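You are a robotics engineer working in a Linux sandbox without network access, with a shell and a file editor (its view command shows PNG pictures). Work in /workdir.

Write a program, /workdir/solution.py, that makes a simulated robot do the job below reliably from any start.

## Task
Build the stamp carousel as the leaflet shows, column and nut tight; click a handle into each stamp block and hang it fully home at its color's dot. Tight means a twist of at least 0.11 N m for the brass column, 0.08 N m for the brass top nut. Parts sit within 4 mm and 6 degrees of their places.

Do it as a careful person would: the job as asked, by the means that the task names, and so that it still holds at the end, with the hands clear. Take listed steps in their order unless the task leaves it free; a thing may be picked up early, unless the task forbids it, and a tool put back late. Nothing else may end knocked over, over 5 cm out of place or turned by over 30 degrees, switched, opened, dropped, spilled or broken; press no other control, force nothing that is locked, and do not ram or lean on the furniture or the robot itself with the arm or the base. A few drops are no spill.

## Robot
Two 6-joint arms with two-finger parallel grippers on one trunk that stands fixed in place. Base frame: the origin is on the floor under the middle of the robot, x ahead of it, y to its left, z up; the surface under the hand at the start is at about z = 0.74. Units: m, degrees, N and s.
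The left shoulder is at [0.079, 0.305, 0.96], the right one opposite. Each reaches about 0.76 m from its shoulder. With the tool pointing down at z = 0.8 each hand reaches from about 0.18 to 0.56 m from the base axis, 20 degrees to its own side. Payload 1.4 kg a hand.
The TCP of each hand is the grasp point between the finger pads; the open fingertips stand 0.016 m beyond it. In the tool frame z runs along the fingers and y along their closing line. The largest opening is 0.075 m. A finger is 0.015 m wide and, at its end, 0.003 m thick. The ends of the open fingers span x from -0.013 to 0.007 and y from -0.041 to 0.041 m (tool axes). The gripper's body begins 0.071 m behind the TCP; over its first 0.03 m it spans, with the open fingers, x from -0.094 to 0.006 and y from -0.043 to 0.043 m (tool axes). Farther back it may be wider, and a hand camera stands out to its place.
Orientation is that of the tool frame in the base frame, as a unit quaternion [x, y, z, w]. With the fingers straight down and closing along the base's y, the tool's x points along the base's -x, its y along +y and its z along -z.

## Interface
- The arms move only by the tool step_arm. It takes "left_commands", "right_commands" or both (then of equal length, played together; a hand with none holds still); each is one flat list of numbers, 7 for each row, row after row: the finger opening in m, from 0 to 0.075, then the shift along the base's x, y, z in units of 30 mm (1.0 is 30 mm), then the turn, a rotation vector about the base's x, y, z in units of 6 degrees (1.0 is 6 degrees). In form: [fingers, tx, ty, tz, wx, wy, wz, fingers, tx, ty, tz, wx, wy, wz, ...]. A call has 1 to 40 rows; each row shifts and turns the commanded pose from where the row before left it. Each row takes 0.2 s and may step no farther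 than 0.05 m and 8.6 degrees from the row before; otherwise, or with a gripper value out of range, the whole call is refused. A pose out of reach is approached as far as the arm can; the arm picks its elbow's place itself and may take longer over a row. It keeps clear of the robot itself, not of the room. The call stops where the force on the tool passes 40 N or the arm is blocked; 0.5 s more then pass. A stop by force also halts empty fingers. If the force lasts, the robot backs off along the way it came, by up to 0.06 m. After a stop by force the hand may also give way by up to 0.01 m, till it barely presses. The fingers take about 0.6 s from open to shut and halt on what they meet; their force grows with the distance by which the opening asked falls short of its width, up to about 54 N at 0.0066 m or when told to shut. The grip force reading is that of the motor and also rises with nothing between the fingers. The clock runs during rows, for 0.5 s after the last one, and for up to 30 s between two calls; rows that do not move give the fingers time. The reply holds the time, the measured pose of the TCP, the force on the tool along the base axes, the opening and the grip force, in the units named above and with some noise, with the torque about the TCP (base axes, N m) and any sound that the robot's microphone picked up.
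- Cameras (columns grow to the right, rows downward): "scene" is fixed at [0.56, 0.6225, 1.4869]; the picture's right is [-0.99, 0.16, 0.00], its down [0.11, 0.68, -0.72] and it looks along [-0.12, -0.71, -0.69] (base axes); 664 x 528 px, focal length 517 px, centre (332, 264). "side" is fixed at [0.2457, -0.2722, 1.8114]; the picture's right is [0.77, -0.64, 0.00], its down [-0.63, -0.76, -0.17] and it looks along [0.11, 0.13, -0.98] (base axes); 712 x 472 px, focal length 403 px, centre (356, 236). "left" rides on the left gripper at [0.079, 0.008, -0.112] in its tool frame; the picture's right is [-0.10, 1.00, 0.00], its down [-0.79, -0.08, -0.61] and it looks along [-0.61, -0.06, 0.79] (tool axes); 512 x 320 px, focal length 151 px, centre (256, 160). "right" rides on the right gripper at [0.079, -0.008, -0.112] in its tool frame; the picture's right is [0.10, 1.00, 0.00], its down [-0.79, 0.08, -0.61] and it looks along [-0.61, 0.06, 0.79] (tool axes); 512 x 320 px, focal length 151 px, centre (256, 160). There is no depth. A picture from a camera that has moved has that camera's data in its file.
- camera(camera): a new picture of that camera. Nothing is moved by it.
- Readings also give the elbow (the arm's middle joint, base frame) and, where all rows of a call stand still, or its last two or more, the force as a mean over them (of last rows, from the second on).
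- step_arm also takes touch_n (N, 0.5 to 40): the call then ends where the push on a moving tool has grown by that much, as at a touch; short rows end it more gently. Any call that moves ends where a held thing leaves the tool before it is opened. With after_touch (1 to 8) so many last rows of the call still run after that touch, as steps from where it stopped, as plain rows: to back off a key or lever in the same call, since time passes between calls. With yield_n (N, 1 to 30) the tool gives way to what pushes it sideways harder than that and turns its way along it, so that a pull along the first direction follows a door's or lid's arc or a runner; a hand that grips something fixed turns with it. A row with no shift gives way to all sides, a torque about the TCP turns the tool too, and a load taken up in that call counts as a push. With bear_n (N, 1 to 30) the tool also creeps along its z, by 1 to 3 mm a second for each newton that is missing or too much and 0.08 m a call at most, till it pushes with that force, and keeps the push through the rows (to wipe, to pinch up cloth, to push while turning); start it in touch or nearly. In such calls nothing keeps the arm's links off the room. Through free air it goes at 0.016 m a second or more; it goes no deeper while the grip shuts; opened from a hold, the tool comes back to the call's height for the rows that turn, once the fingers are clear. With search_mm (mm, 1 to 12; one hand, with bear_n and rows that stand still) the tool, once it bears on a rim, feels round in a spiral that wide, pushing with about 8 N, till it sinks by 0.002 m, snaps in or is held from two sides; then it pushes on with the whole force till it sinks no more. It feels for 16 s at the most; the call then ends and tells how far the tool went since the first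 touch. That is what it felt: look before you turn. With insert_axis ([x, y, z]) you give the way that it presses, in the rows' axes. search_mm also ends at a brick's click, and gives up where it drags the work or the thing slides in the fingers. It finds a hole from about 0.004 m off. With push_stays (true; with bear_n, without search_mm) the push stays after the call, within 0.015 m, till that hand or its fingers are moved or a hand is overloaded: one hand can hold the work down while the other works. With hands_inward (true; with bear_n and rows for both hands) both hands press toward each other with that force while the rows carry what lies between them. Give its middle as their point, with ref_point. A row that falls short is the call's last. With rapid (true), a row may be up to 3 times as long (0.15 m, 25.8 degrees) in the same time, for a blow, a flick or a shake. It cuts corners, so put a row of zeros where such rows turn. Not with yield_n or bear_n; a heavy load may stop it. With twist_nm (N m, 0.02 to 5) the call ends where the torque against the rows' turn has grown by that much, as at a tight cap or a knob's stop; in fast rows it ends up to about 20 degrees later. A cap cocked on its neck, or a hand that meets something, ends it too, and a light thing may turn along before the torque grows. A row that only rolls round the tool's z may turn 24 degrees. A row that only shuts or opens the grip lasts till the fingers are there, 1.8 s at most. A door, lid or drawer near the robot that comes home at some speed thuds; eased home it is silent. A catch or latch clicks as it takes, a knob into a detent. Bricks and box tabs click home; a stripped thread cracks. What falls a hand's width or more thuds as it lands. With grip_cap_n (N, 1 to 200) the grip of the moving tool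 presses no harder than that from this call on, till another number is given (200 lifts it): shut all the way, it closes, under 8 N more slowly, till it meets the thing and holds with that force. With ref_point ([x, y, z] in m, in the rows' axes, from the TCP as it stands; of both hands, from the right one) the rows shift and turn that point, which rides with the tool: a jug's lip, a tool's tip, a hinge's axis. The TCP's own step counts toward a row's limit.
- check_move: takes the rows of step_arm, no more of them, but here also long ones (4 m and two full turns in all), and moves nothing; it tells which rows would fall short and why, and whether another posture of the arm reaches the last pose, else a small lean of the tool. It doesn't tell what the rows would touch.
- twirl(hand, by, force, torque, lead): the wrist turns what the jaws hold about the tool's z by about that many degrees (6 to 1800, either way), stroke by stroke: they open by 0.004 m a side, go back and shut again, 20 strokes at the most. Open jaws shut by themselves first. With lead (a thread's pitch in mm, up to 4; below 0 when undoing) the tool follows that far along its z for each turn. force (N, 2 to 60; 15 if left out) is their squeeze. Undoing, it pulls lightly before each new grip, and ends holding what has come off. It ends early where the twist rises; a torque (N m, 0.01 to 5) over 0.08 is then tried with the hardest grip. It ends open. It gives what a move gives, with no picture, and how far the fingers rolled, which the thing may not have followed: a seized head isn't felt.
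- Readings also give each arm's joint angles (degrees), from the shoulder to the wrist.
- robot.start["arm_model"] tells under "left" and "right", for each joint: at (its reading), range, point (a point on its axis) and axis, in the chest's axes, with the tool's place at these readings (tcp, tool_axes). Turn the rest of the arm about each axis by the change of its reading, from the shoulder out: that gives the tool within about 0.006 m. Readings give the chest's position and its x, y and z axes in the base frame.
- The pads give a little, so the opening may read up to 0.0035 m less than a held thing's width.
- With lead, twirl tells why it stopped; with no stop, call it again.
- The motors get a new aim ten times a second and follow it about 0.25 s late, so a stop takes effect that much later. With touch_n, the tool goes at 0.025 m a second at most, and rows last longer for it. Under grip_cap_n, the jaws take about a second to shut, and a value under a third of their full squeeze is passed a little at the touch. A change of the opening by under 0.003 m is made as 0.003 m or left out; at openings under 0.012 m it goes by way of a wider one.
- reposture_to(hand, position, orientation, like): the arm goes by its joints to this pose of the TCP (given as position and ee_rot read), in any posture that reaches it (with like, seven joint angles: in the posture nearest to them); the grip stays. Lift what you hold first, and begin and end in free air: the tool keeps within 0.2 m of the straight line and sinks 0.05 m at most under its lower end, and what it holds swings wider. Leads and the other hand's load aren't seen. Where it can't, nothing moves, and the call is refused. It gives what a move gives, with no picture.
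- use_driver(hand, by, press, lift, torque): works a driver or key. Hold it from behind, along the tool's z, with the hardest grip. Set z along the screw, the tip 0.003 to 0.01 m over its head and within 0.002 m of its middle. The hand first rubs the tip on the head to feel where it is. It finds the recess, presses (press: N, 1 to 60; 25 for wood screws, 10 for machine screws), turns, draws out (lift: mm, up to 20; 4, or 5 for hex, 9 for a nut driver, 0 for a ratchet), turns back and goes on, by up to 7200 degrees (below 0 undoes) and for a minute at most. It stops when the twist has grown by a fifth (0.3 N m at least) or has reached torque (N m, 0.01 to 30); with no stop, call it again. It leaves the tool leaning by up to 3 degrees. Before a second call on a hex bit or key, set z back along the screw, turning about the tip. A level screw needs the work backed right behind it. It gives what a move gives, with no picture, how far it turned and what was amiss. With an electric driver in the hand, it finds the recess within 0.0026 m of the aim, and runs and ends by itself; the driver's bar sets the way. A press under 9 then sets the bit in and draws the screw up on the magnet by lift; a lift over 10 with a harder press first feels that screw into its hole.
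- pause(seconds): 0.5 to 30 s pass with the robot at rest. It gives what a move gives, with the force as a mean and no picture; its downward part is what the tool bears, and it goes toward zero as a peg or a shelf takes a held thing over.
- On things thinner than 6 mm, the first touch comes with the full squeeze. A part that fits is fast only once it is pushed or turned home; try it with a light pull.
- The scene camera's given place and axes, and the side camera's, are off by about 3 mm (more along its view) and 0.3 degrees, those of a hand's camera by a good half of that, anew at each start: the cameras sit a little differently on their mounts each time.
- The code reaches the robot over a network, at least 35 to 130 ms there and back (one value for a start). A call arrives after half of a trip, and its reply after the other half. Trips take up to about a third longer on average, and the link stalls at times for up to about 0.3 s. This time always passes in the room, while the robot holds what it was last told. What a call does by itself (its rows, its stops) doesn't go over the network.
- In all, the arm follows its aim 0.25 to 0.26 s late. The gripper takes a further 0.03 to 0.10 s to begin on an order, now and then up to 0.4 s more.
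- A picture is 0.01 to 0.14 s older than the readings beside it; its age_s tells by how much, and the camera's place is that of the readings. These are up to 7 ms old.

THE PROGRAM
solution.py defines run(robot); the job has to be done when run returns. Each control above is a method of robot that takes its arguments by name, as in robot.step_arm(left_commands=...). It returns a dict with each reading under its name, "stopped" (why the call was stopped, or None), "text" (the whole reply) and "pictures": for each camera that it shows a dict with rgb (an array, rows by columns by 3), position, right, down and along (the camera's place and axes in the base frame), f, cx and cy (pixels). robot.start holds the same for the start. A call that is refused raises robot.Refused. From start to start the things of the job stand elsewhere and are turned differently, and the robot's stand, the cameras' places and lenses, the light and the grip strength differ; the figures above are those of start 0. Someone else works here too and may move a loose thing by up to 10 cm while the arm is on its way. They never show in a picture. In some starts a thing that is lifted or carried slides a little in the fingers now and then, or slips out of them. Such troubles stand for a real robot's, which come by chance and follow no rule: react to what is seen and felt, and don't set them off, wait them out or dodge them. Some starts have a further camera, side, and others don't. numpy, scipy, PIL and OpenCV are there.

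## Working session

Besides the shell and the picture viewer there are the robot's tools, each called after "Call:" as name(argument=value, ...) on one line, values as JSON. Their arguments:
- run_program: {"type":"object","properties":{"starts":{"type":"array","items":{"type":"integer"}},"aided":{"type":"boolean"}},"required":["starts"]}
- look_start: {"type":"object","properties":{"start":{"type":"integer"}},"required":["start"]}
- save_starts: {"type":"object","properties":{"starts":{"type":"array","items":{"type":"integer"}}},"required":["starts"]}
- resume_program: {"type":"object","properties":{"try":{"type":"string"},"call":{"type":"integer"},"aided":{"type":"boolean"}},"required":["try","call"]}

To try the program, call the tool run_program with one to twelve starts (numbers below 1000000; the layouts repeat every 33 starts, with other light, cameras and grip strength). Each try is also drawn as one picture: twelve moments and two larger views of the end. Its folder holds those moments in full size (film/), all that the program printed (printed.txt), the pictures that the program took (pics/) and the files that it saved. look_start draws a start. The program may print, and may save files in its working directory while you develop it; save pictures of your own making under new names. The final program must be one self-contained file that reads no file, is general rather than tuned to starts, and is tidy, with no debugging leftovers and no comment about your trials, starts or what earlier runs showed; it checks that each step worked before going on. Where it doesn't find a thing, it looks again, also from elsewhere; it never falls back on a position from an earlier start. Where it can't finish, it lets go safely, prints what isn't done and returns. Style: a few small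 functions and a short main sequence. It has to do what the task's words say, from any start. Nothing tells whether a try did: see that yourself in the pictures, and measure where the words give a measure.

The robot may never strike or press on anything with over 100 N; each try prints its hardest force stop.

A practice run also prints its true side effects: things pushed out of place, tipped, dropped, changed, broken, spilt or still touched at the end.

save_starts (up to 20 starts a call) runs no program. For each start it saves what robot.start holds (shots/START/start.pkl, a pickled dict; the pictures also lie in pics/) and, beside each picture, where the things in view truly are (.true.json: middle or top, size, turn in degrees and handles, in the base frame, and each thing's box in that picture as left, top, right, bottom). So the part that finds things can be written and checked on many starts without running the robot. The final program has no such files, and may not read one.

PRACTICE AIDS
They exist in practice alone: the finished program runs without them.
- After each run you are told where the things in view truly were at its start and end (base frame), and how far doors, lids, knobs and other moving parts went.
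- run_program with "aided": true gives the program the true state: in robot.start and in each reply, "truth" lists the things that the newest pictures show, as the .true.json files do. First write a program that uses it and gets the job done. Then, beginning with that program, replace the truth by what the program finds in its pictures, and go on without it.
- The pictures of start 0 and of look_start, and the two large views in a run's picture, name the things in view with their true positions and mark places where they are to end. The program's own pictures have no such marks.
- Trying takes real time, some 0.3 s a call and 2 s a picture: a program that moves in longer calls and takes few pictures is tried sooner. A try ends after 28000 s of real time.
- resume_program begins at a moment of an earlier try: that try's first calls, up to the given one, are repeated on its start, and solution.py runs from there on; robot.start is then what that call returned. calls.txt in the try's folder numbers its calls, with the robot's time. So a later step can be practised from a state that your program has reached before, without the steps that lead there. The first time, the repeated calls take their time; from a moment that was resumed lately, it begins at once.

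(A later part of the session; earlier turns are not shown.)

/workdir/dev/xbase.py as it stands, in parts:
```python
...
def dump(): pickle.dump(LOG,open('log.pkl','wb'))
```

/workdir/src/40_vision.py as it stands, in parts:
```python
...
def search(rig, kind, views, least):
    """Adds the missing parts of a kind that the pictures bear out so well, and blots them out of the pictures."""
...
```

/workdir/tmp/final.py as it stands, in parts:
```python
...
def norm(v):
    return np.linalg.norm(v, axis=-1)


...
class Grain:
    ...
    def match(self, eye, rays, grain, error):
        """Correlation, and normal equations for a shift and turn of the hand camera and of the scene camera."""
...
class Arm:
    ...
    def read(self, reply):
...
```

```bash
cd /workdir && cat > dev/x22.py <<'EOF'
import re,os,glob,numpy as np
np.set_printoptions(precision=1,suppress=True,linewidth=200)
S=[]
vec=lambda s:np.array([float(x) for x in s.split()])
for f in sorted(glob.glob('/workdir/runs/03[345]*/notes.txt')):
    L=open(f).read().split('\n')
    for i,l in enumerate(L):
        m=re.match(r'#(\d+) t=\d+ seat (.) (\w+) block',l)
        if not m: continue
        try:
            h=re.search(r'sc (\S+) .*in hand \[(.*?)\] a\[(.*?)\] true-\[(.*?)\] tilt (\S+)/(\d+)',L[i+1]); b=re.search(r'at \[(.*?)\] true-\[(.*?)\]',L[i+2]); rim=vec(re.search(r'rim +\[(.*?)\]',L[i+3]).group(1))
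            if not h or not b: continue
        except AttributeError: continue
        P=[]; j=i+4
        while L[j].startswith('   peck'): P.append([vec(x) for x in re.findall(r'\[(.*?)\]',L[j])[:2]]); j+=1
        if not P: continue
        P=np.array(P); pos=vec(b.group(1)); span=np.hypot(pos[0]-60,pos[1]-(300 if m.group(2)=='L' else -300))
        res='noin' if 'not go in' in L[j] else 'noclick' if any('not click' in x for x in L[j:j+4]) else 'ok' if 'TROUBLE' not in L[j] else 'other'
        need=vec(h.group(4))-vec(b.group(2))
        S.append((f.split('/')[-2],int(m.group(1)),m.group(2),span,len(P),res,need,P,rim,vec(h.group(3)),float(h.group(5)),int(h.group(6)),'FAILED' in L[i+1],float(h.group(1))))
print(len(S),{r:sum(s[5]==r for s in S) for r in ('ok','noin','noclick','other')})
print('pecks',np.bincount([s[4] for s in S if s[5]=='ok']))
for lo,hi in ((0,350),(350,400),(400,450),(450,490),(490,600)):
    T=[s for s in S if lo<=s[3]<hi]; print(lo,hi,len(T),'fail',sum(s[5]!='ok' for s in T),'pecks %.1f'%np.mean([s[4] for s in T]))
for nm,c in (('tilt0',lambda s:abs(s[9][0])<.09),('tilt10',lambda s:abs(s[9][0])>=.09),('measfail',lambda s:s[12]),('truetilt>=4',lambda s:s[11]>=4),('truetilt<4',lambda s:s[11]<4),('L',lambda s:s[2]=='L'),('R',lambda s:s[2]=='R')):
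    T=[s for s in S if c(s)]; print(nm,len(T),'fail',sum(s[5]!='ok' for s in T),'pecks %.1f'%np.mean([s[4] for s in T]))
for s in S:
    if s[5]!='ok':
        d=np.linalg.norm(s[7][:,1,:2]-s[6][:2],axis=1); print(s[0],s[1],s[2],'%.0f'%s[3],s[5],s[4],'need',s[6],'rim',s[8][2],'tilt',s[10],s[11],'F'*s[12],'nearest',np.sort(d)[:3],'z',s[7][:,1,2].min(),s[7][:,1,2].max())
ok=[s for s in S if s[5]=='ok']; E=np.array([s[7][-1,1,:2]-s[6][:2] for s in ok]); print('in - need',E.mean(0),E.std(0),'landing',np.array([s[7][-1,1,:2] for s in ok]).std(0))
D=np.vstack([s[7][:-1,1,:2]-s[7][:-1,0,:2] for s in S if len(s[7])>1]); print('landing-offset',D.std(0))
import pickle; pickle.dump(S,open('/workdir/tmp/seats.pkl','wb'))
EOF
python dev/x22.py
```

```text
207 {'ok': 187, 'noin': 16, 'noclick': 4, 'other': 0}
pecks [ 0 58 40 22  9 17  8  8  6  6  4  3  3  2  1]
0 350 24 fail 3 pecks 4.5
350 400 46 fail 3 pecks 4.2
400 450 77 fail 10 pecks 5.1
450 490 38 fail 1 pecks 3.6
490 600 22 fail 3 pecks 4.4
tilt0 132 fail 15 pecks 4.8
tilt10 75 fail 5 pecks 3.9
measfail 43 fail 8 pecks 6.2
truetilt>=4 29 fail 9 pecks 6.7
truetilt<4 178 fail 11 pecks 4.1
L 152 fail 11 pecks 4.2
R 55 fail 9 pecks 5.5
033_start1 467 R 440 noin 14 need [ 0.4 -1.6  2.3] rim 2.2 tilt 1.3 4  nearest [0.4 0.9 1.1] z 2.0 2.7
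033_start1 736 L 333 noin 14 need [-1.6  1.8  1.4] rim 1.6 tilt 5.8 2  nearest [0.9 1.6 1.7] z 1.1 1.4
033_start10 875 R 434 noclick 3 need [ 0.6  1.7 -0.7] rim 0.1 tilt 9.8 14  nearest [2.1 3.4 4. ] z -5.2 0.8
033_start16 891 L 416 noclick 6 need [-2.6  1.4  5.4] rim 4.2 tilt 0.7 9 F nearest [0.3 2.1 2.1] z -1.7 4.4
033_start32 772 R 426 noin 14 need [ 0.7  0.5 -1.2] rim -1.5 tilt 2.6 1  nearest [0.2 1.  1.3] z -2.2 -1.5
033_start9 406 L 311 noclick 10 need [-0.5 -1.8  4.4] rim 3.7 tilt 0.8 7 F nearest [0.5 1.3 1.3] z -2.1 4.0
034_start19 646 L 413 noin 14 need [-0.3  1.5  0.5] rim 0.2 tilt 1.9 4  nearest [0.5 1.1 1.4] z -0.2 0.2
034_start25 492 R 393 noin 14 need [ 0.  -0.5  1.5] rim 0.5 tilt 1.2 3  nearest [0.8 0.8 1.3] z 0.5 0.9
034_start30 402 R 366 noin 14 need [-0.3 -1.5  2.6] rim 1.7 tilt 1.5 2  nearest [0.8 0.9 1.2] z 2.0 2.7
035_start144 429 R 442 noin 14 need [-0.1 -1.9  1.5] rim 0.6 tilt 2.1 2  nearest [0.8 1.2 1.4] z 0.3 1.0
035_start144 882 L 409 noclick 9 need [-0.6  0.6  1.8] rim 1.4 tilt 0.8 9 F nearest [0.6 0.9 0.9] z -4.7 1.5
035_start150 601 R 448 noin 14 need [ 2.6 -2.4 -0.2] rim -1.4 tilt 0.5 1 F nearest [2.1 2.3 2.9] z -1.7 -0.9
035_start154 529 L 503 noin 14 need [ 2.5 -1.8  0.3] rim 0.5 tilt 0.7 2 F nearest [1.  1.6 3. ] z 0.1 1.2
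035_start155 512 R 426 noin 14 need [-7.2 -4.8  0.5] rim -0.4 tilt 2.1 2  nearest [5.6 7.1 8.1] z -0.8 0.1
035_start155 1144 L 479 noin 14 need [0.6 1.9 2. ] rim 2.0 tilt 1.0 4 F nearest [0.7 1.  1.4] z 1.6 2.3
035_start157 665 L 293 noin 14 need [-1.3  0.8  0.5] rim -0.0 tilt 0.5 7 F nearest [1.1 1.1 1.5] z -0.3 0.3
035_start162 763 L 406 noin 14 need [-0.3  0.1  1.7] rim 1.3 tilt 0.9 13 F nearest [0.8 0.9 0.9] z 1.0 1.9
035_start162 1017 L 507 noin 14 need [ 1.3 -1.3 -1.6] rim -1.8 tilt 2.0 3  nearest [0.4 0.4 1.2] z -2.1 -1.1
035_start162 1206 R 368 noin 14 need [ 0.5 -1.8  1.9] rim 1.6 tilt 1.1 2  nearest [0.8 0.9 1.5] z 1.8 2.3
035_start164 779 L 507 noin 14 need [-2.6  2.1  3.1] rim 2.0 tilt 1.1 0  nearest [0.5 1.1 1.4] z 1.8 2.6
in - need [-1.7  0.6] [1.9 1.7] landing [1.9 2.3]
landing-offset [1.  0.9]
```

```bash
cd /workdir && for s in "035_start162 763" "035_start157 665" "035_start144 882" "033_start9 406" "033_start16 891" "033_start10 875" "035_start155 512"; do set -- $s; echo "== $s"; grep -B9 -A1 "^#$2 .*seat" runs/$1/notes.txt | grep -v "route\|block sc" | tail -7 | cut -c1-170; done
```

```text
== 035_start162 763
  #743 meas handle sc 0.55 d[0.3 0.4 0.1] r1.8 at [262.3 -206.8 746.5] true-[-0.1 1.0 -0.5] tilt 82.2/82 
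  #747 meas handle sc 0.39 d[0.0 0.0 0.0] r0.0 in hand [-2.9 0.0 10.6] a[-0.96  0.   -0.27] true-[-0.4 -1.6 -1.4] tilt 81.8/90 FAILED
#747 t=1331 hand_over handle
  #751 meas handle sc 0.15 d[0.0 0.0 0.0] r0.0 in hand [-2.9 0.0 10.6] a[-0.96  0.   -0.27] true-[2.5 0.2 1.5] tilt 34.7/43 FAILED
  #755 meas handle sc 0.15 d[0.0 0.0 0.0] r0.0 in hand [-2.9 0.0 10.6] a[-0.96  0.   -0.27] true-[2.5 0.0 1.5] tilt 34.8/43 FAILED
#763 t=1358 seat L green block
  #767 meas handle sc 0.50 d[0.0 0.0 0.0] r0.0 in hand [-0.3 0.0 5.6] a[-0.03 -0.   -1.  ] true-[-0.1 -0.8 1.9] tilt 0.9/13 FAILED
== 035_start157 665
  #641 meas handle sc 0.57 d[-0.0 -0.1 -0.2] r1.4 at [345.5 -79.9 750.8] true-[-2.4 -2.8 -0.3] tilt 88.4/90 
  #651 meas handle sc 0.60 d[0.0 0.0 0.0] r0.0 in hand [-3.9 0.0 6.3] a[ 1. -0.  0.] true-[-2.2 -2.3 -0.6] tilt 88.5/90 FAILED
#651 t=1198 hand_over handle
  #655 meas handle sc 0.67 d[0.0 0.0 0.0] r0.0 in hand [-3.9 0.0 6.3] a[ 1. -0.  0.] true-[-1.9 -3.2 -2.1] tilt 44.3/46 FAILED
  #658 meas handle sc 0.60 d[0.3 0.3 1.9] r1.6 in hand [-2.4 0.1 6.1] a[ 1.    0.01 -0.02] true-[-1.7 -2.7 -0.5] tilt 42.7/46 
#665 t=1224 seat L blue block
  #669 meas handle sc 0.51 d[0.0 0.0 0.0] r0.0 in hand [-5.0 0.0 5.1] a[-0. -0. -1.] true-[-1.4 -0.6 -0.0] tilt 0.5/7 FAILED
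== 035_start144 882
  #859 meas handle sc 0.64 d[0.1 0.5 -0.0] r0.6 at [484.1 -463.3 752.1] true-[-0.6 1.7 0.3] tilt 89.6/90 
  #867 meas handle sc 0.60 d[0.4 0.5 1.9] r2.3 in hand [-2.5 -0.8 9.8] a[ 1.    0.03 -0.03] true-[-0.2 2.5 -0.3] tilt 88.0/90 
#867 t=1548 hand_over handle
  #871 meas handle sc 0.68 d[0.0 0.0 0.0] r0.0 in hand [-2.5 -0.8 9.8] a[ 1.    0.03 -0.03] true-[-0.4 0.7 1.0] tilt 33.8/43 FAILED
  #875 meas handle sc 0.62 d[0.0 0.0 0.0] r0.0 in hand [-2.5 -0.8 9.8] a[ 1.    0.03 -0.03] true-[-0.4 0.6 0.9] tilt 33.8/43 FAILED
#882 t=1573 seat L blue block
  #886 meas handle sc 0.46 d[0.0 0.0 0.0] r0.0 in hand [-4.6 0.0 4.1] a[ 0.02  0.   -1.  ] true-[0.3 3.2 1.5] tilt 0.8/9 FAILED
== 033_start9 406
  #386 meas handle sc 0.67 d[0.0 0.4 -0.2] r1.1 at [439.9 -430.5 754.1] true-[-0.2 -6.2 1.5] tilt 91.3/90 
  #391 meas handle sc 0.57 d[0.1 -1.7 -0.2] r2.3 in hand [-5.9 -0.1 4.9] a[-1.   -0.04  0.01] true-[-0.1 -6.0 0.8] tilt 91.8/90 
#391 t=766 hand_over handle
  #395 meas handle sc 0.48 d[-6.3 -2.5 1.0] r6.1 in hand [-5.5 2.9 3.5] a[-1.    0.01 -0.09] true-[-1.6 -4.7 2.1] tilt 61.7/65 
  #399 meas handle sc 0.51 d[0.4 -0.3 1.6] r1.4 in hand [-5.9 2.2 3.0] a[-0.99 -0.01 -0.11] true-[-1.0 -4.6 3.5] tilt 60.4/65 
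#406 t=803 seat L orange block
  #410 meas handle sc 0.47 d[0.0 0.0 0.0] r0.0 in hand [-1.2 0.0 5.2] a[-0.02 -0.   -1.  ] true-[0.7 -2.6 4.5] tilt 0.8/7 FAILED
== 033_start16 891
  #870 meas handle sc 0.75 d[-0.0 -0.1 0.0] r0.7 at [312.9 -540.6 745.0] true-[2.8 -5.3 -1.0] tilt 80.2/82 
  #877 meas handle sc 0.41 d[0.9 -0.6 1.0] r1.0 in hand [-5.8 0.2 11.6] a[-0.96 -0.01 -0.27] true-[3.1 -6.0 0.6] tilt 79.1/82 
#877 t=1722 hand_over handle
  #881 meas handle sc 0.16 d[-0.3 -2.6 -0.1] r1.6 in hand [-5.0 0.6 10.2] a[-0.95 -0.01 -0.3 ] true-[-0.2 -2.1 6.0] tilt 7.3/12 
  #884 meas handle sc 0.11 d[0.0 0.0 0.0] r0.0 in hand [-5.0 0.6 10.2] a[-0.95 -0.01 -0.3 ] true-[-0.4 -2.1 5.9] tilt 7.3/12 FAILED
#891 t=1754 seat L green block
  #895 meas handle sc 0.56 d[0.0 0.0 0.0] r0.0 in hand [-2.9 0.0 3.6] a[-0.01  0.   -1.  ] true-[-1.0 -1.6 5.8] tilt 0.7/9 FAILED
== 033_start10 875
  #858 meas handle sc 0.69 d[-0.0 0.9 -0.2] r0.4 at [415.9 71.4 750.0] true-[-2.6 2.6 -1.3] tilt 88.7/90 
  #862 meas handle sc 0.47 d[-1.5 -1.0 0.7] r2.2 in hand [-5.8 1.1 9.3] a[-0.96 -0.03 -0.28] true-[-2.9 1.2 -0.7] tilt 87.0/90 
#862 t=1637 hand_over handle
  #866 meas handle sc 0.32 d[-1.6 1.8 0.5] r1.0 in hand [-3.8 -0.3 8.4] a[-0.96 -0.01 -0.28] true-[-1.9 2.2 0.8] tilt 63.1/66 
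  #870 meas handle sc 0.34 d[-0.6 -0.4 -0.4] r1.0 in hand [-3.8 -0.6 8.3] a[-0.96 -0.02 -0.27] true-[-1.5 2.0 1.5] tilt 63.9/66 
#875 t=1671 seat R yellow block
  #879 meas handle sc 0.62 d[2.7 3.2 0.8] r9.2 in hand [-7.8 0.4 3.6] a[-0.06  0.15 -0.99] true-[0.1 4.7 0.4] tilt 9.8/14 
== 035_start155 512
#503 t=997 pick R handle
  #506 meas handle sc 0.47 d[-0.3 -0.1 0.0] r2.3 at [390.8 -259.5 744.8] true-[-1.2 0.3 0.3] tilt 0.3/0 
  #508 meas handle sc 0.48 d[0.7 -0.6 -0.0] r1.3 at [392.5 -259.8 744.8] true-[-0.1 -0.1 0.3] tilt 1.3/0 
  #512 meas handle sc 0.44 d[-0.6 -0.3 0.7] r1.4 in hand [-3.1 -0.2 2.8] a[ 0.03 -0.01 -1.  ] true-[-0.7 -0.6 0.7] tilt 2.4/0 
#512 t=1035 seat R red block
  #515 meas handle sc 0.51 d[-6.6 -4.3 -1.0] r1.1 in hand [4.8 -0.0 3.9] a[ 0.04  0.01 -1.  ] true-[-6.7 -3.9 0.4] tilt 2.1/2 
```

```bash
cd /workdir; ls; wc -l src/*.py; cat src/60_plan.py
```

```text
dev
final.sh
mk.sh
old
pics
runs
shots
solution.py
src
start0
tmp
  212 src/00_geometry.py
  240 src/10_calibration.py
  212 src/20_arm.py
  201 src/30_shapes.py
  196 src/40_vision.py
  130 src/50_table.py
  207 src/60_plan.py
  362 src/70_skills.py
  210 src/80_job.py
   67 src/85_main.py
 2037 total


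# ---------------------------------------------------------------- choosing holds

ROLLS = spin(np.arange(0, 360, 15))
BACK = frame(-UP * 0.05)        # from where a hand closes in along its fingers
LIFT = UP * 0.04
FROM_ABOVE, FAR_OUT = (0, 10, 20, 30, 40, 47, 53, 56, -15, -30), (50, 53, 56)
ACROSS = (90, 75, 60, 45, 40, 105, 120, 135, 142, -90, -75, -60, -45, -38, -105, -120)

# Where parts are held, in mm: from and to which height, how wide they are there, and the tilts of the hand.
KNOB, NECK, FERRULE = (41, 53, 24.6, FROM_ABOVE + ACROSS), (17, 26, 10, ACROSS), (8.5, 13, 16, ACROSS)
STATIONS = {
    'foot': [(22, 30, 7.2, FROM_ABOVE)],
    'column': [(94, 108, 8, FROM_ABOVE), (30, 44, 17.6, ACROSS), (60, 74, 17.2, ACROSS)],
    'wheel': [(8, 22, 26, FROM_ABOVE), (14, 22, 26, FAR_OUT)],
    'nut': [(7, 18, 26, FROM_ABOVE + ACROSS), (11, 18, 26, FAR_OUT)],
    'block': [(6, 20, 38, FROM_ABOVE + ACROSS), (14, 21, 38, FAR_OUT)],
    'handle': [KNOB, NECK, FERRULE],
    'stamp': [(53, 65, 24.6, FROM_ABOVE + ACROSS), (6, 20, 38, ACROSS)]}


class Hold:
    """A way to hold a part: its axis lies between the pads, tilted from the fingers' direction."""

    def __init__(self, station, tilt, place, margin):
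        low, high, self.width = np.array(station[:3]) / 1000
        self.tilt, self.height, self.opening = tilt, (low + high) / 2, min(self.width + 2 * margin, OPEN)
        self.force = 12 if high - low < 0.006 else 200      # a narrow rim topples under a hard squeeze
        self.mount = frame(place) @ pitch(180 + tilt) @ frame(-UP * self.height)
        x, _, z = carry(self.mount, UP * np.linspace(low, high, 9)[:, None]).T
        depth = np.min([0.0175 - z, 0.004 - x, 0.75 * (x + 0.012) + 0.66 * (0.0175 - z)], 0)
        self.cost = 6 * (1 - np.clip(depth / 0.006, 0, 1).mean()) + 40 * norm(place - PAD) + 0.008 / margin


@lru_cache(maxsize=None)
def holds(kind):
    """The holds in which the fingers meet nothing of the part but its station, the best first."""
    shape, found = SHAPES[kind], []
    for station in STATIONS[kind.split()[-1]]:
        margins = {'handle': (0.008, 0.004), 'column': (0.01, 0.005)}.get(kind, (0.01,))
        for tilt, x, z, margin in product(station[3], (-0.001, -0.004, -0.008), (0.005, 0.008, 0.011, 0.014, 0.017), margins):
            hold = Hold(station, tilt, np.array([x, 0, z]), margin)
            hold.cost += 1000 * max(0.0035 - shape.gap(carry(inverse(hold.mount), hand(hold.opening).surface)).min(), 0)
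            if hand(hold.width + 0.002).gap(carry(hold.mount, shape.surface)).min() > 0:
                found.append(hold)
    found.sort(key=lambda hold: hold.cost)
    return [hold for hold in found if hold.cost < max(6.2, found[0].cost + 2.5)]


class Goal:
    """Poses that a part may take, each at a cost; the way that it comes there from; who may bring it, how tilted."""

    def __init__(self, poses, way=LIFT, costs=0.0, arms=None, tilt=180):
        self.poses, self.way, self.costs, self.arms, self.tilt = poses, way, costs, arms, tilt


def where(part):
    """The goal of taking a part up from where it is."""
    awkward = angle(axis(part.pose), UP) > 60 or norm(part.middle[:2]) > 0.6
    return Goal(part.pose @ spin(bearing(part.pose[2, :3]) + np.arange(0, 360, 5 if awkward else 15)))


def strain(arm, tools, way):
    """The cost of working at these poses: leaning, near the end of a joint's range, or just as it went wrong before."""
    room = np.min([arm.room(poses) for poses in (tools, tools @ BACK, frame(way) @ tools)], 0)
    lean = angle(axis(tools), -UP)
    askew = angle(-tools[..., :3, 0] * [1, 1, 0], (spot(tools) - arm.chain.root) * [1, 1, 0])
    cramped = (np.maximum(15 - room, 0) / 8) ** 2 + 2.5 * np.maximum(4 - room, 0)
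    again = sum((norm(spot(tools) - spot(pose)) < 0.07) & (norm(tools[..., :3, :3] - pose[:3, :3]).max(-1) < 0.5) for pose in arm.mishaps)
    return np.where(room > 0.5, cramped + (lean / 35) ** 2 + (askew / 120) ** 2 + 1.5 * again, np.inf)


def crowding(gap):
    return np.inf if gap < -0.001 else (max(0.009 - gap, 0) / 0.004) ** 2 + 4000 * max(0.0015 - gap, 0)


def cheapest(bounds, extra, limit=np.inf):
    """The least of bounds[i] + extra(i, how much it may be) under a limit, and its i."""
    best = limit, None
    for i in np.argsort(bounds):
        if bounds[i] >= best[0] - 0.2:
            break
        cost = bounds[i] + extra(i, best[0] - bounds[i])
        if cost < best[0]:
            best = cost, i
    return best if best[1] is not None else (np.inf, None)


def work_clearance(arm, opening, tool, way, cloud):
    """How far the hand stays from things as it comes and goes.  It need not, but had better, be free to rise."""
    ends = np.array([tool @ BACK, frame(way) @ tool])
    poses = np.array([*frame(UP * 0.05) @ ends, *ends, tool, tool @ frame(spot(BACK) / 2), frame(way / 2) @ tool])
    gaps = clearance(arm.rig, hand(opening), poses, cloud[norm(cloud - spot(tool, -0.1)) < 0.27])
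    return min(max(gaps[:2].min() - 0.006, 0.0013), gaps[2:].min())


def best_tool(arm, mount, opening, goal, cloud, limit=np.inf):
    """The cost and pose of the hand that has a part at its goal in the easiest way."""
    tools = goal.poses @ inverse(mount)
    above = carry(tools, hand(opening).corners)[..., 2].min(-1) > TABLE
    bounds = np.full(len(tools), np.inf)
    if above.any():
        bounds[above] = strain(arm, tools[above], goal.way)
    cost, i = cheapest(bounds + goal.costs, lambda i, _: crowding(work_clearance(arm, opening, tools[i], goal.way, cloud)), limit)
    return cost, None if i is None else tools[i]


def tool_for(arm, part, mount, opening, goal):
    tool = best_tool(arm, mount, opening, goal, others_than(arm.rig, part))[1]
    if tool is None:
        raise Trouble(f'the {arm.name} hand has no room to work with the {part.kind}')
    return tool


def best_hold(arm, part, goals, choice, limit):
    """The cost and hold with which an arm best has a part at all these goals."""
    choice = [hold for hold in choice if all(abs(hold.tilt) <= goal.tilt for goal in goals)]
    if not choice or any(arm not in (goal.arms or arm.rig.arms) for goal in goals):
        return np.inf, None
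    cloud = others_than(arm.rig, part)
    tools = goals[0].poses @ inverse(np.array([hold.mount for hold in choice]))[:, None]
    least = strain(arm, tools, goals[0].way).min(1) + sum(np.min(goal.costs) for goal in goals)

    def extra(i, spare):
        total = -least[i]
        for goal in goals:
            if total < spare:
                total += best_tool(arm, choice[i].mount, choice[i].opening, goal, cloud, spare - total)[0]
        return total
    cost, i = cheapest([hold.cost for hold in choice] + least, extra, limit)
    return cost, None if i is None else choice[i]


def route(rig, part, goal):
    """The cheapest way for a part to its goal: its cost, and the arms with their holds in turn."""
    choice, best = holds(part.kind), (30.0, [])
    for arm in sorted(rig.arms, key=lambda arm: norm(part.middle - arm.chain.root)):
        cost, hold = best_hold(arm, part, [where(part), goal], choice, best[0])
        if hold:
            best = cost, [(arm, hold)]
    low = [hold for hold in choice if hold.height < 0.4 * part.shape.height and abs(hold.tilt) > 55]
    high = [hold for hold in choice if hold.height > 0.75 * part.shape.height and abs(hold.tilt) < 25]
    for arm in rig.arms if low and high else ():
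        first, giving = best_hold(arm, part, [where(part)], low, best[0])
        second, taking = best_hold(arm.other, part, [goal], high, best[0] - first)
        if taking and giving:
            best = first + second, [(arm, giving), (arm.other, taking)]
    return best


def meeting(part, hold):
    """Poses for the hand that holds a part and for the other one to take it over, low above the table."""
    giver, taker, count = part.holder, part.holder.other, 20000
    places = RANDOM.uniform([0.25, -0.3, TABLE + 0.04], [0.6, 0.3, TABLE + 0.22], (count, 3))
    poses = frame(places, Rotation.random(count, random_state=RANDOM).as_matrix()) @ frame(-UP * part.shape.middle)
    gives = poses @ inverse(part.mount)
    takes = poses @ spin(RANDOM.uniform(0, 360, count)) @ inverse(hold.mount)
    risk = 15 * (places[:, 2] - TABLE) + 30 * np.maximum(0.12 - on_map(giver.rig.table.edge, places, 0.0), 0)
    cloud = others_than(giver.rig, part)
    giving = hand(giver.width + 0.02)

    def extra(i, _):
        room = min(work_clearance(giver, giver.width + 0.02, gives[i], 0 * UP, cloud),
                   work_clearance(taker, hold.opening, takes[i], 0 * UP, cloud),
                   clearance(giver.rig, part.shape, poses[i], cloud))
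        between = work_clearance(taker, hold.opening, takes[i], 0 * UP, carry(gives[i], giving.surface))
        return crowding(room / 3) + crowding(between / 1.5)
    i = cheapest(strain(giver, gives, 0 * UP) + strain(taker, takes, 0 * UP) + risk, extra)[1]
    if i is None:
        raise Trouble('the hands find no place to meet')
    return gives[i], takes[i]


def free_places(rig, part, dislike):
    """The goal of resting a part on bare table, at places that are disliked the least."""
    places = GRID[::2, ::2].reshape(-1, 3)
    size = max(part.shape.radius, part.shape.height * 0.7 * (part.shape.rests[0][1] > 0))
    spare = free_room(rig, places, part) - size
    if rig.site is not None and part.kind != 'foot':
        spare = np.minimum(spare, norm(places - rig.site) - SITE_ROOM - 0.01)
    brink = 60 * np.maximum(0.11 - on_map(rig.table.edge, places, 0.0), 0)
    costs = np.where(spare > 0.008, dislike(places) + brink + 40 * np.maximum(0.04 - spare, 0), np.inf)
    best = np.argsort(costs)[RANDOM.integers(0, 1 + RANDOM.integers(0, 250, 240))]
    makeshift = (np.arange(240) % 4 == 0) * (len(part.shape.rests) > 1)
    height, tilt = np.array(part.shape.rests)[makeshift * 1].T
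    poses = frame(places[best] + np.outer(height / 1000, UP)) @ spin(RANDOM.uniform(0, 360, 240)) @ pitch(tilt)
    poses = poses @ ROLLS[RANDOM.integers(0, 24, 240)] @ frame(-UP * part.shape.middle)
    return Goal(poses, costs=costs[best] - min(costs.min(), 99) + 12 * makeshift)


def remoteness(arms, places):
    """How awkward places are for these arms."""
    spans = np.array([norm((places - arm.chain.root)[..., :2]) for arm in arms])
    return (np.maximum(spans - 0.43, 0) ** 2 + np.maximum(0.3 - spans, 0) ** 2).sum(0) / 0.06 ** 2


def detour(rig, part, goal, arms):
    """The cost of getting a part to its goal by way of a place handy for these arms, the route there, and that place."""
    nearer = free_places(rig, part, partial(remoteness, arms))
    (cost, steps), before = route(rig, part, nearer), part.pose
    if not steps:
        return np.inf, [], None
    arm, hold = steps[-1]
    part.pose = tool_for(arm, part, hold.mount, hold.opening, nearer) @ hold.mount
    onward, nearer, part.pose = route(rig, part, goal)[0], where(part), before
    return cost + onward, steps, nearer
```

```bash
cd /workdir; cat src/70_skills.py
```

```text
# ---------------------------------------------------------------- looking at parts

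OUTLOOKS = [([0.31, 0.30, 0.91], (0, 15, 0)), ([0.50, 0.33, 0.90], (35, 22, 0)),
            ([0.50, 0.08, 0.90], (-15, 28, -25)), ([0.33, 0.05, 0.90], (-70, 10, -40))]       # for the left hand
SHADED = {'yellow': 'brass', 'brass': 'walnut'}     # what a material may pass for in the shade of a hand


def look_round(arm, stray):
    """Pictures of the table from several sides, each from up to so far off the usual place."""
    views = []
    for place, (yaw, lean, toward) in OUTLOOKS:
        tool = frame(np.multiply(place, [1, arm.sign, 1]), attitude(yaw * arm.sign, lean, toward * arm.sign))
        q = arm.joints(tool) + stray * RANDOM.uniform(-1, 1, 6) * [1, 0, 0, 0, 1, 3]
        free = [q for q in [raised(arm, q, up) for up in (0, 5, 10, 20)] if path_clearance(arm, [q], obstacles(arm)) > 0.03]
        if free:
            travel(arm, arm.pose(free[0]))
            views.append(arm.look())
    swing_over(arm, arm.joints(arm.home))
    return views


def look_everywhere(rig):
    """Pictures of the table from all cameras.  The first ones fix the frame that all is measured in."""
    first = rig.table is None
    park(rig)
    if first:
        rig.scene()
    views = [view for arm in rig.arms for view in look_round(arm, 0.0 if first else 0.15)]
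    if first:
        rig.calibration.freeze(views)
    return views + [rig.scene()]


def survey(rig):
    """Looks over the table, and searches for the parts that are not where they were."""
    first, views = rig.table is None, look_everywhere(rig)
    rig.table = rig.table or Table(views)
    for stamp in [part for part in stamps_at_work(rig) if part.built and not part.holder]:
        check_hanging(rig, stamp, views)
    for part in [part for part in rig.parts if not part.built and not part.holder]:
        if part.missed or not measured(rig, part, views, 0.5):
            rig.parts.remove(part)
    for view, part in product(views, rig.parts):
        blot(view, view.clear, part)
    for least, kind in product((0.5, 0.3), SHAPES):
        if missing(rig, kind):
            search(rig, kind, views, least)
    if first:
        rig.table.note_clutter(rig.parts)


def the(rig, kind):
    if not parts(rig, kind):
        raise Trouble(f'the {kind} is not to be seen')
    return parts(rig, kind)[0]


def freedom_of(part):
    """The likely errors of a part's pose, as shifts and turns about its middle."""
    if not part.holder:
        return np.diag([0.003, 0.003, 0.0002, 0, 0, 0.15]) if part.built else resting(part.shape)
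    tool, play = part.holder.pose(), [[0.04], [0.05], [0.04]] if part.kind == 'handle' else [[0.008], [0.035], [0.008]]
    shifts, turns = tool[:3, :3].T * [[0.002], [0.001], [0.0012]], tool[:3, :3].T * play
    return np.block([[shifts, 0 * shifts], [np.cross(turns, part.middle - carry(tool, PAD[None])), turns]])


def measured(rig, part, views, least=0.25):
    """Fits a part's pose to new pictures; tells whether they bear it out.  All that is built moves with what carries it."""
    before, others, shape = part.pose, [other for other in rig.parts if other is not part], part.shape
    for view in views if shape.material == 'yellow' or shape.material == 'brass' and part.holder else []:
        view.shares[shape.material] = cv2.add(view.shares[shape.material], view.shares[SHADED[shape.material]])
    masked, turned = sights(views, sample(part), others), before @ ROLLS
    start = turned[agreement(shape, turned, masked).argmax()] if shape.dots and part.built else before
    pose, part.score = fit(shape, start, masked, freedom_of(part))
    if norm(spot(pose) - spot(start)) > 0.002:
        pose, part.score = fit(shape, pose, masked, freedom_of(part))
    leap = max(norm(spot(pose, end) - spot(before, end)) for end in (0, shape.height)) > 0.003
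    if part.holder and leap and part.score < agreement(shape, before[None], masked)[0] + 0.05:
        return False
    if part.score > least:
        part.pose = pose
        for other in others if part.sure else []:
            if other.built:
                other.pose = pose @ inverse(before) @ other.pose
    return part.score > least


def measure(rig, part, views, least=0.13):
    """Corrects a part's pose by close pictures.  What a hand holds is known by feel to be there."""
    large = part.shape.radius > 0.05 and not part.built
    if not measured(rig, part, views, 0.3 if large else 0.13) and not part.holder and (large or part.score < least):
        raise Trouble(f'the {part.kind} is not where it should be')


# ---------------------------------------------------------------- taking parts up and putting them down

WEIGHT = {'foot': 11.5, 'column': 2.1, 'wheel': 1.0, 'nut': 0.8}


def park(rig):
    for arm in sorted(rig.arms, key=lambda arm: bool(arm.load)):
        if not arm.parked():
            swing_over(arm, arm.joints(arm.home))


def reach(arm, tool, within=0.001, tip=PAD, step=0.01):
    """Moves straight to a pose and makes sure that the pads, or the tip of an upright load, are there."""
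    arm.line(tool, step)
    if not arm.settle(tool, within, tip, axis(tool) if tip is PAD else UP):
        raise Trouble(f'something is in the way of the {arm.name} hand')


def close(arm, width, force=200):
    arm.grip(0, force)
    if not -0.004 < arm.width - width < 0.002:
        raise Trouble(f'the {arm.name} hand missed its hold')


def grasp(arm, part, hold, tool, looks=True):
    """Closes the hand on a part, measuring it twice on the way."""
    mount, arm.hold, arm.opening = inverse(tool) @ part.pose, hold, hold.opening
    travel(arm, tool @ BACK)
    part.missed = True
    for share, within, least in ((0.5, 0.003, 0.11), (0, 0.001, 0.02)):      # at the last it lies in the hand's shadow
        if looks:
            measure(arm.rig, part, [eye.look() for eye in (arm, part.holder) if eye], least)
        reach(arm, part.pose @ inverse(mount) @ frame(spot(BACK) * share), within, step=0.007)
    close(arm, hold.width, hold.force)
    part.pass_to(arm)
    part.missed = False
    across, lengthwise = spot(part.mount, hold.height) * [0, 1, 0], axis(part.mount)
    part.mount = nudged(part.mount, np.r_[-across, rotvec(swing(lengthwise, lengthwise * [1, 0, 1]))], hold.height)


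def back_off(arm, way):
    """Moves the hand along a way, as far as the arm allows."""
    poses = [frame(way * share) @ arm.pose() for share in (1, 0.7, 0.4)]
    for pose in [pose for pose in poses if arm.room(pose) > -3][:1]:
        arm.line(pose, 0.01)


def withdraw(arm):
    """Opens the hand and draws it back along its fingers."""
    arm.press(0 * UP)
    if arm.load:
        arm.load.pass_to(None)
    arm.grip(max(arm.hold.opening, arm.opening))
    back_off(arm, -0.05 * axis(arm.pose()))


def bear(arm):
    """Lets the hand exert just the force that carries its load."""
    arm.press(UP * WEIGHT.get(arm.load and arm.load.kind, 0.0))


def lift(arm):
    lifted = frame(LIFT) @ arm.pose()
    bear(arm)
    arm.line(lifted, 0.008)
    measured(arm.rig, arm.load, [arm.look()])


def pick(arm, part, hold):
    grasp(arm, part, hold, tool_for(arm, part, hold.mount, hold.opening, where(part)))
    lift(arm)


def hand_over(part, hold):
    giver = part.holder
    gives, takes = meeting(part, hold)
    travel(giver, gives)
    grasp(giver.other, part, hold, giver.pose() @ inverse(gives) @ takes)
    withdraw(giver)
    bear(part.holder)
    back_off(part.holder, -0.05 * axis(part.holder.pose()))


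def take(part, steps):
    """Follows a route; returns the arm that then holds the part."""
    if not steps:
        raise Trouble(f'no hand can take the {part.kind} where it belongs')
    pick(steps[0][0], part, steps[0][1])
    if steps[1:]:
        hand_over(part, steps[1][1])
    return part.holder


def ease(arm, goal):
    """What it costs to have the held part at a goal."""
    suits = arm in (goal.arms or arm.rig.arms) and abs(arm.hold.tilt) <= goal.tilt
    return best_tool(arm, arm.load.mount, arm.hold.opening, goal, others_than(arm.rig, arm.load))[0] if suits else np.inf


def empty_hands(rig):
    for arm in rig.arms:
        if arm.load:
            put(arm, free_places(rig, arm.load, partial(remoteness, [arm])))


def fetch(rig, part, goal):
    """Gets a part into a hand that can bring it to a goal, if need be by way of a handier place."""
    if part.holder and ease(part.holder, goal) < 9:
        return part.holder
    empty_hands(rig)
    cost, steps = route(rig, part, goal)
    if cost > 9:
        detours = [detour(rig, part, goal, arms) for arms in (rig.arms, [rig.left], [rig.right])]
        total, first_steps, nearer = min(detours, key=lambda entry: entry[0])
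        if total < cost or first_steps and not steps:
            put(take(part, first_steps), nearer)
            steps = route(rig, part, goal)[1]
    return take(part, steps)


def bring(arm, goal):
    """Carries the held part to where its way to the goal begins; returns the part's pose at the goal."""
    part = arm.load
    tool = tool_for(arm, part, part.mount, arm.hold.opening, goal)
    travel(arm, frame(goal.way) @ tool)
    return tool @ part.mount


def put(arm, goal):
    """Sets the held part down on the table; from a little above it if the fingertips would get there first."""
    part, over = arm.load, UP * (0.0 if ease(arm, goal) < 15 else 0.006)
    pose = bring(arm, Goal(frame(over) @ goal.poses, costs=goal.costs))
    measured(arm.rig, part, [arm.look()])
    reach(arm, frame(UP * 0.006) @ pose @ inverse(part.mount), 0.003)
    arm.line(frame(-UP * 0.001) @ pose @ inverse(part.mount), 0.003)
    shift = (part.middle - spot(pose, part.shape.middle)) * [1, 1, 0]
    withdraw(arm)
    part.pose = frame(shift - over) @ pose
    if not part.missed:
        measure(arm.rig, part, [arm.look()])


def move(rig, part, goal):
    put(fetch(rig, part, goal), goal)


# ---------------------------------------------------------------- fitting parts together

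TIGHT = 0.2     # N m on the wrist at rest, well over its friction and over what is asked for
OFFSETS = np.array([[x, y, 0] for x, y in product(np.linspace(-0.006, 0.006, 31), repeat=2)])


def on_top(part, height, **demands):
    """The goal of standing on a part's axis."""
    return Goal(frame(spot(part.pose, height)) @ ROLLS, UP * 0.025, **demands)


def peck(arm, tool, carrying, above):
    """Sets the held part down from so far above a pose of the hand, and presses lightly."""
    if norm(arm.push - carrying):
        arm.follow(arm.straight(frame(UP * 0.002) @ arm.pose()), carrying)
        arm.line(frame(UP * (spot(tool) - spot(arm.pose()) + above)) @ arm.pose(), 0.004)
    reach(arm, frame(UP * above) @ tool, above / 5, spot(arm.load.mount), 0.004)
    arm.line(frame(-UP * 0.002) @ tool, 0.002)
    arm.press(carrying - 4.5 * UP)


def likeliest(landings, sunk, expected):
    """The offset at which a part most likely goes in, after it did or did not at others."""
    near = lambda points: np.exp(-(norm((OFFSETS[:, None] - points)[..., :2]) / 0.0012) ** 4)
    prior = (1 + (norm(OFFSETS - expected) / 0.003) ** 2) ** -3
    return OFFSETS[(near(OFFSETS) @ (prior * np.where(sunk, near(landings) + 0.003, 1 - 0.9 * near(landings)).prod(1))).argmax()]


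def seat(arm, base, height, depth):
    """Sets the held part on the peg or hole of a base: feels the rim beside it, then tries round about until it sinks in."""
    part, carrying = arm.load, arm.push
    axes = bring(arm, on_top(base, height))[:3, :3]
    back_off(arm, -0.015 * unit(arm.pose()[:3, 0] * [1, 1, 0]))      # out of the camera's sight of the base
    view = arm.look()
    measure(arm.rig, part, [view])
    if part.kind != 'wheel':        # it hides what it goes on
        measure(arm.rig, base, [view])
    hole, part.missed = spot(base.pose, height), True
    tool, sight = frame(hole, axes) @ inverse(part.mount), (hole - view.eye) / (hole - view.eye)[2]
    peck(arm, frame(unit(np.cross(UP, sight)) * (depth + 0.003)) @ tool, carrying, 0.011)
    landings, drift = (spot(part.pose) - hole)[None], 0 * UP
    note('   rim ', mm(landings[-1]), arm.force)
    if landings[0, 2] < -0.007:
        raise Trouble(f'the {part.kind} does not meet the {base.kind}')
    for _ in range(14):
        rim = landings[:, 2].max()
        offset = likeliest(landings, landings[:, 2] < rim - 0.55 * depth, rim * (sight - UP))   # errors lie along the sight
        peck(arm, frame(offset - drift + UP * rim) @ tool, carrying, 0.0035)
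        landings = np.vstack([landings, spot(part.pose) - hole])
        drift = drift + (landings[-1] - offset) * [1, 1, 0] / len(landings)
        note('   peck', mm(offset), mm(landings[-1]), arm.force)
        if landings[-1, 2] < rim - 0.55 * depth:
            part.missed = False
            return
    raise Trouble(f'the {part.kind} does not go in')


def upright(centre, yaws):
    """Poses of a hand that points straight down with its pads at a point."""
    return frame(centre) @ spin(yaws) @ frame(-DOWN @ PAD, DOWN)


def roll(arm, start, centre, degrees, **options):
    """Turns the hand from a pose round the vertical through a point; returns why it stopped short."""
    turns = spin(degrees * eased(int(abs(degrees) / 8) + 4))
    return arm.play(arm.rows([arm.joints(tool) for tool in frame(centre) @ turns @ frame(-centre) @ start]), **options)


def stroke_ends(arm, centre):
    """The yaws between which an upright hand can turn clockwise round a point."""
    yaws = bearing(centre - arm.chain.root) + np.arange(110, -111, -5)
    free = yaws[arm.room(upright(centre, yaws)) > 3]
    if len(free) < 12:
        raise Trouble(f'the {arm.name} hand has no room to turn')
    return free[0], free[-1]


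def yaw_of(arm):
    ahead = bearing(spot(arm.pose()) - arm.chain.root)
    return ahead + (bearing(-arm.pose()[:3, 0]) - ahead + 180) % 360 - 180


def stroke(arm, centre, first, last):
    """Grips what stands at a centre and turns it clockwise; tells whether it was tight from the outset."""
    reach(arm, upright(centre, first), 0.0015)
    close(arm, 0.0255)
    roll(arm, upright(centre, first), centre, -10)
    tight = arm.torque[2] > TIGHT
    show(arm, 'test')
    if not tight:
        roll(arm, upright(centre, first - 10), centre, last - first + 10, twist_nm=0.3)
        show(arm, 'stroke')
    arm.grip(0.05)
    return tight


def tighten(arm, part, base, home, grip, turns):
    """Screws a seated part down by about so many turns to its home height on a base, gripping it at a height."""
    rig, centre = arm.rig, spot(base.pose, home + grip)
    first, last = stroke_ends(arm, centre)
    part.built = base.built = base.sure = True
    if arm.load:
        part.turned = max(yaw_of(arm) - last, 0)
        roll(arm, arm.pose(), centre, -part.turned)
        withdraw(arm)
    part.pose, arm.opening = frame(spot(base.pose, home + 0.004)), 0.05
    travel(arm, upright(centre, yaw_of(arm).clip(last, first)) @ frame(spot(BACK) * 0.7))
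    measure(rig, base, [arm.look()])
    tight = False
    while not tight and part.turned < 360 * (turns + 4):
        centre = spot(base.pose, home + grip + 0.005 * max(1 - part.turned / 360 / turns, 0))
        roll(arm, upright(at_height(centre, spot(arm.pose(), PAD[2])[2]), yaw_of(arm)), centre, first - yaw_of(arm))
        tight = stroke(arm, centre, first, last) and part.turned > 180 * turns
        part.turned += max(first - yaw_of(arm), 30)
    withdraw(arm)
    part.pose = frame(spot(base.pose, home))
    if not tight:
        raise Trouble(f'the {part.kind} does not get tight')
    part.sure = True
    measured(rig, base, [arm.look()])
```

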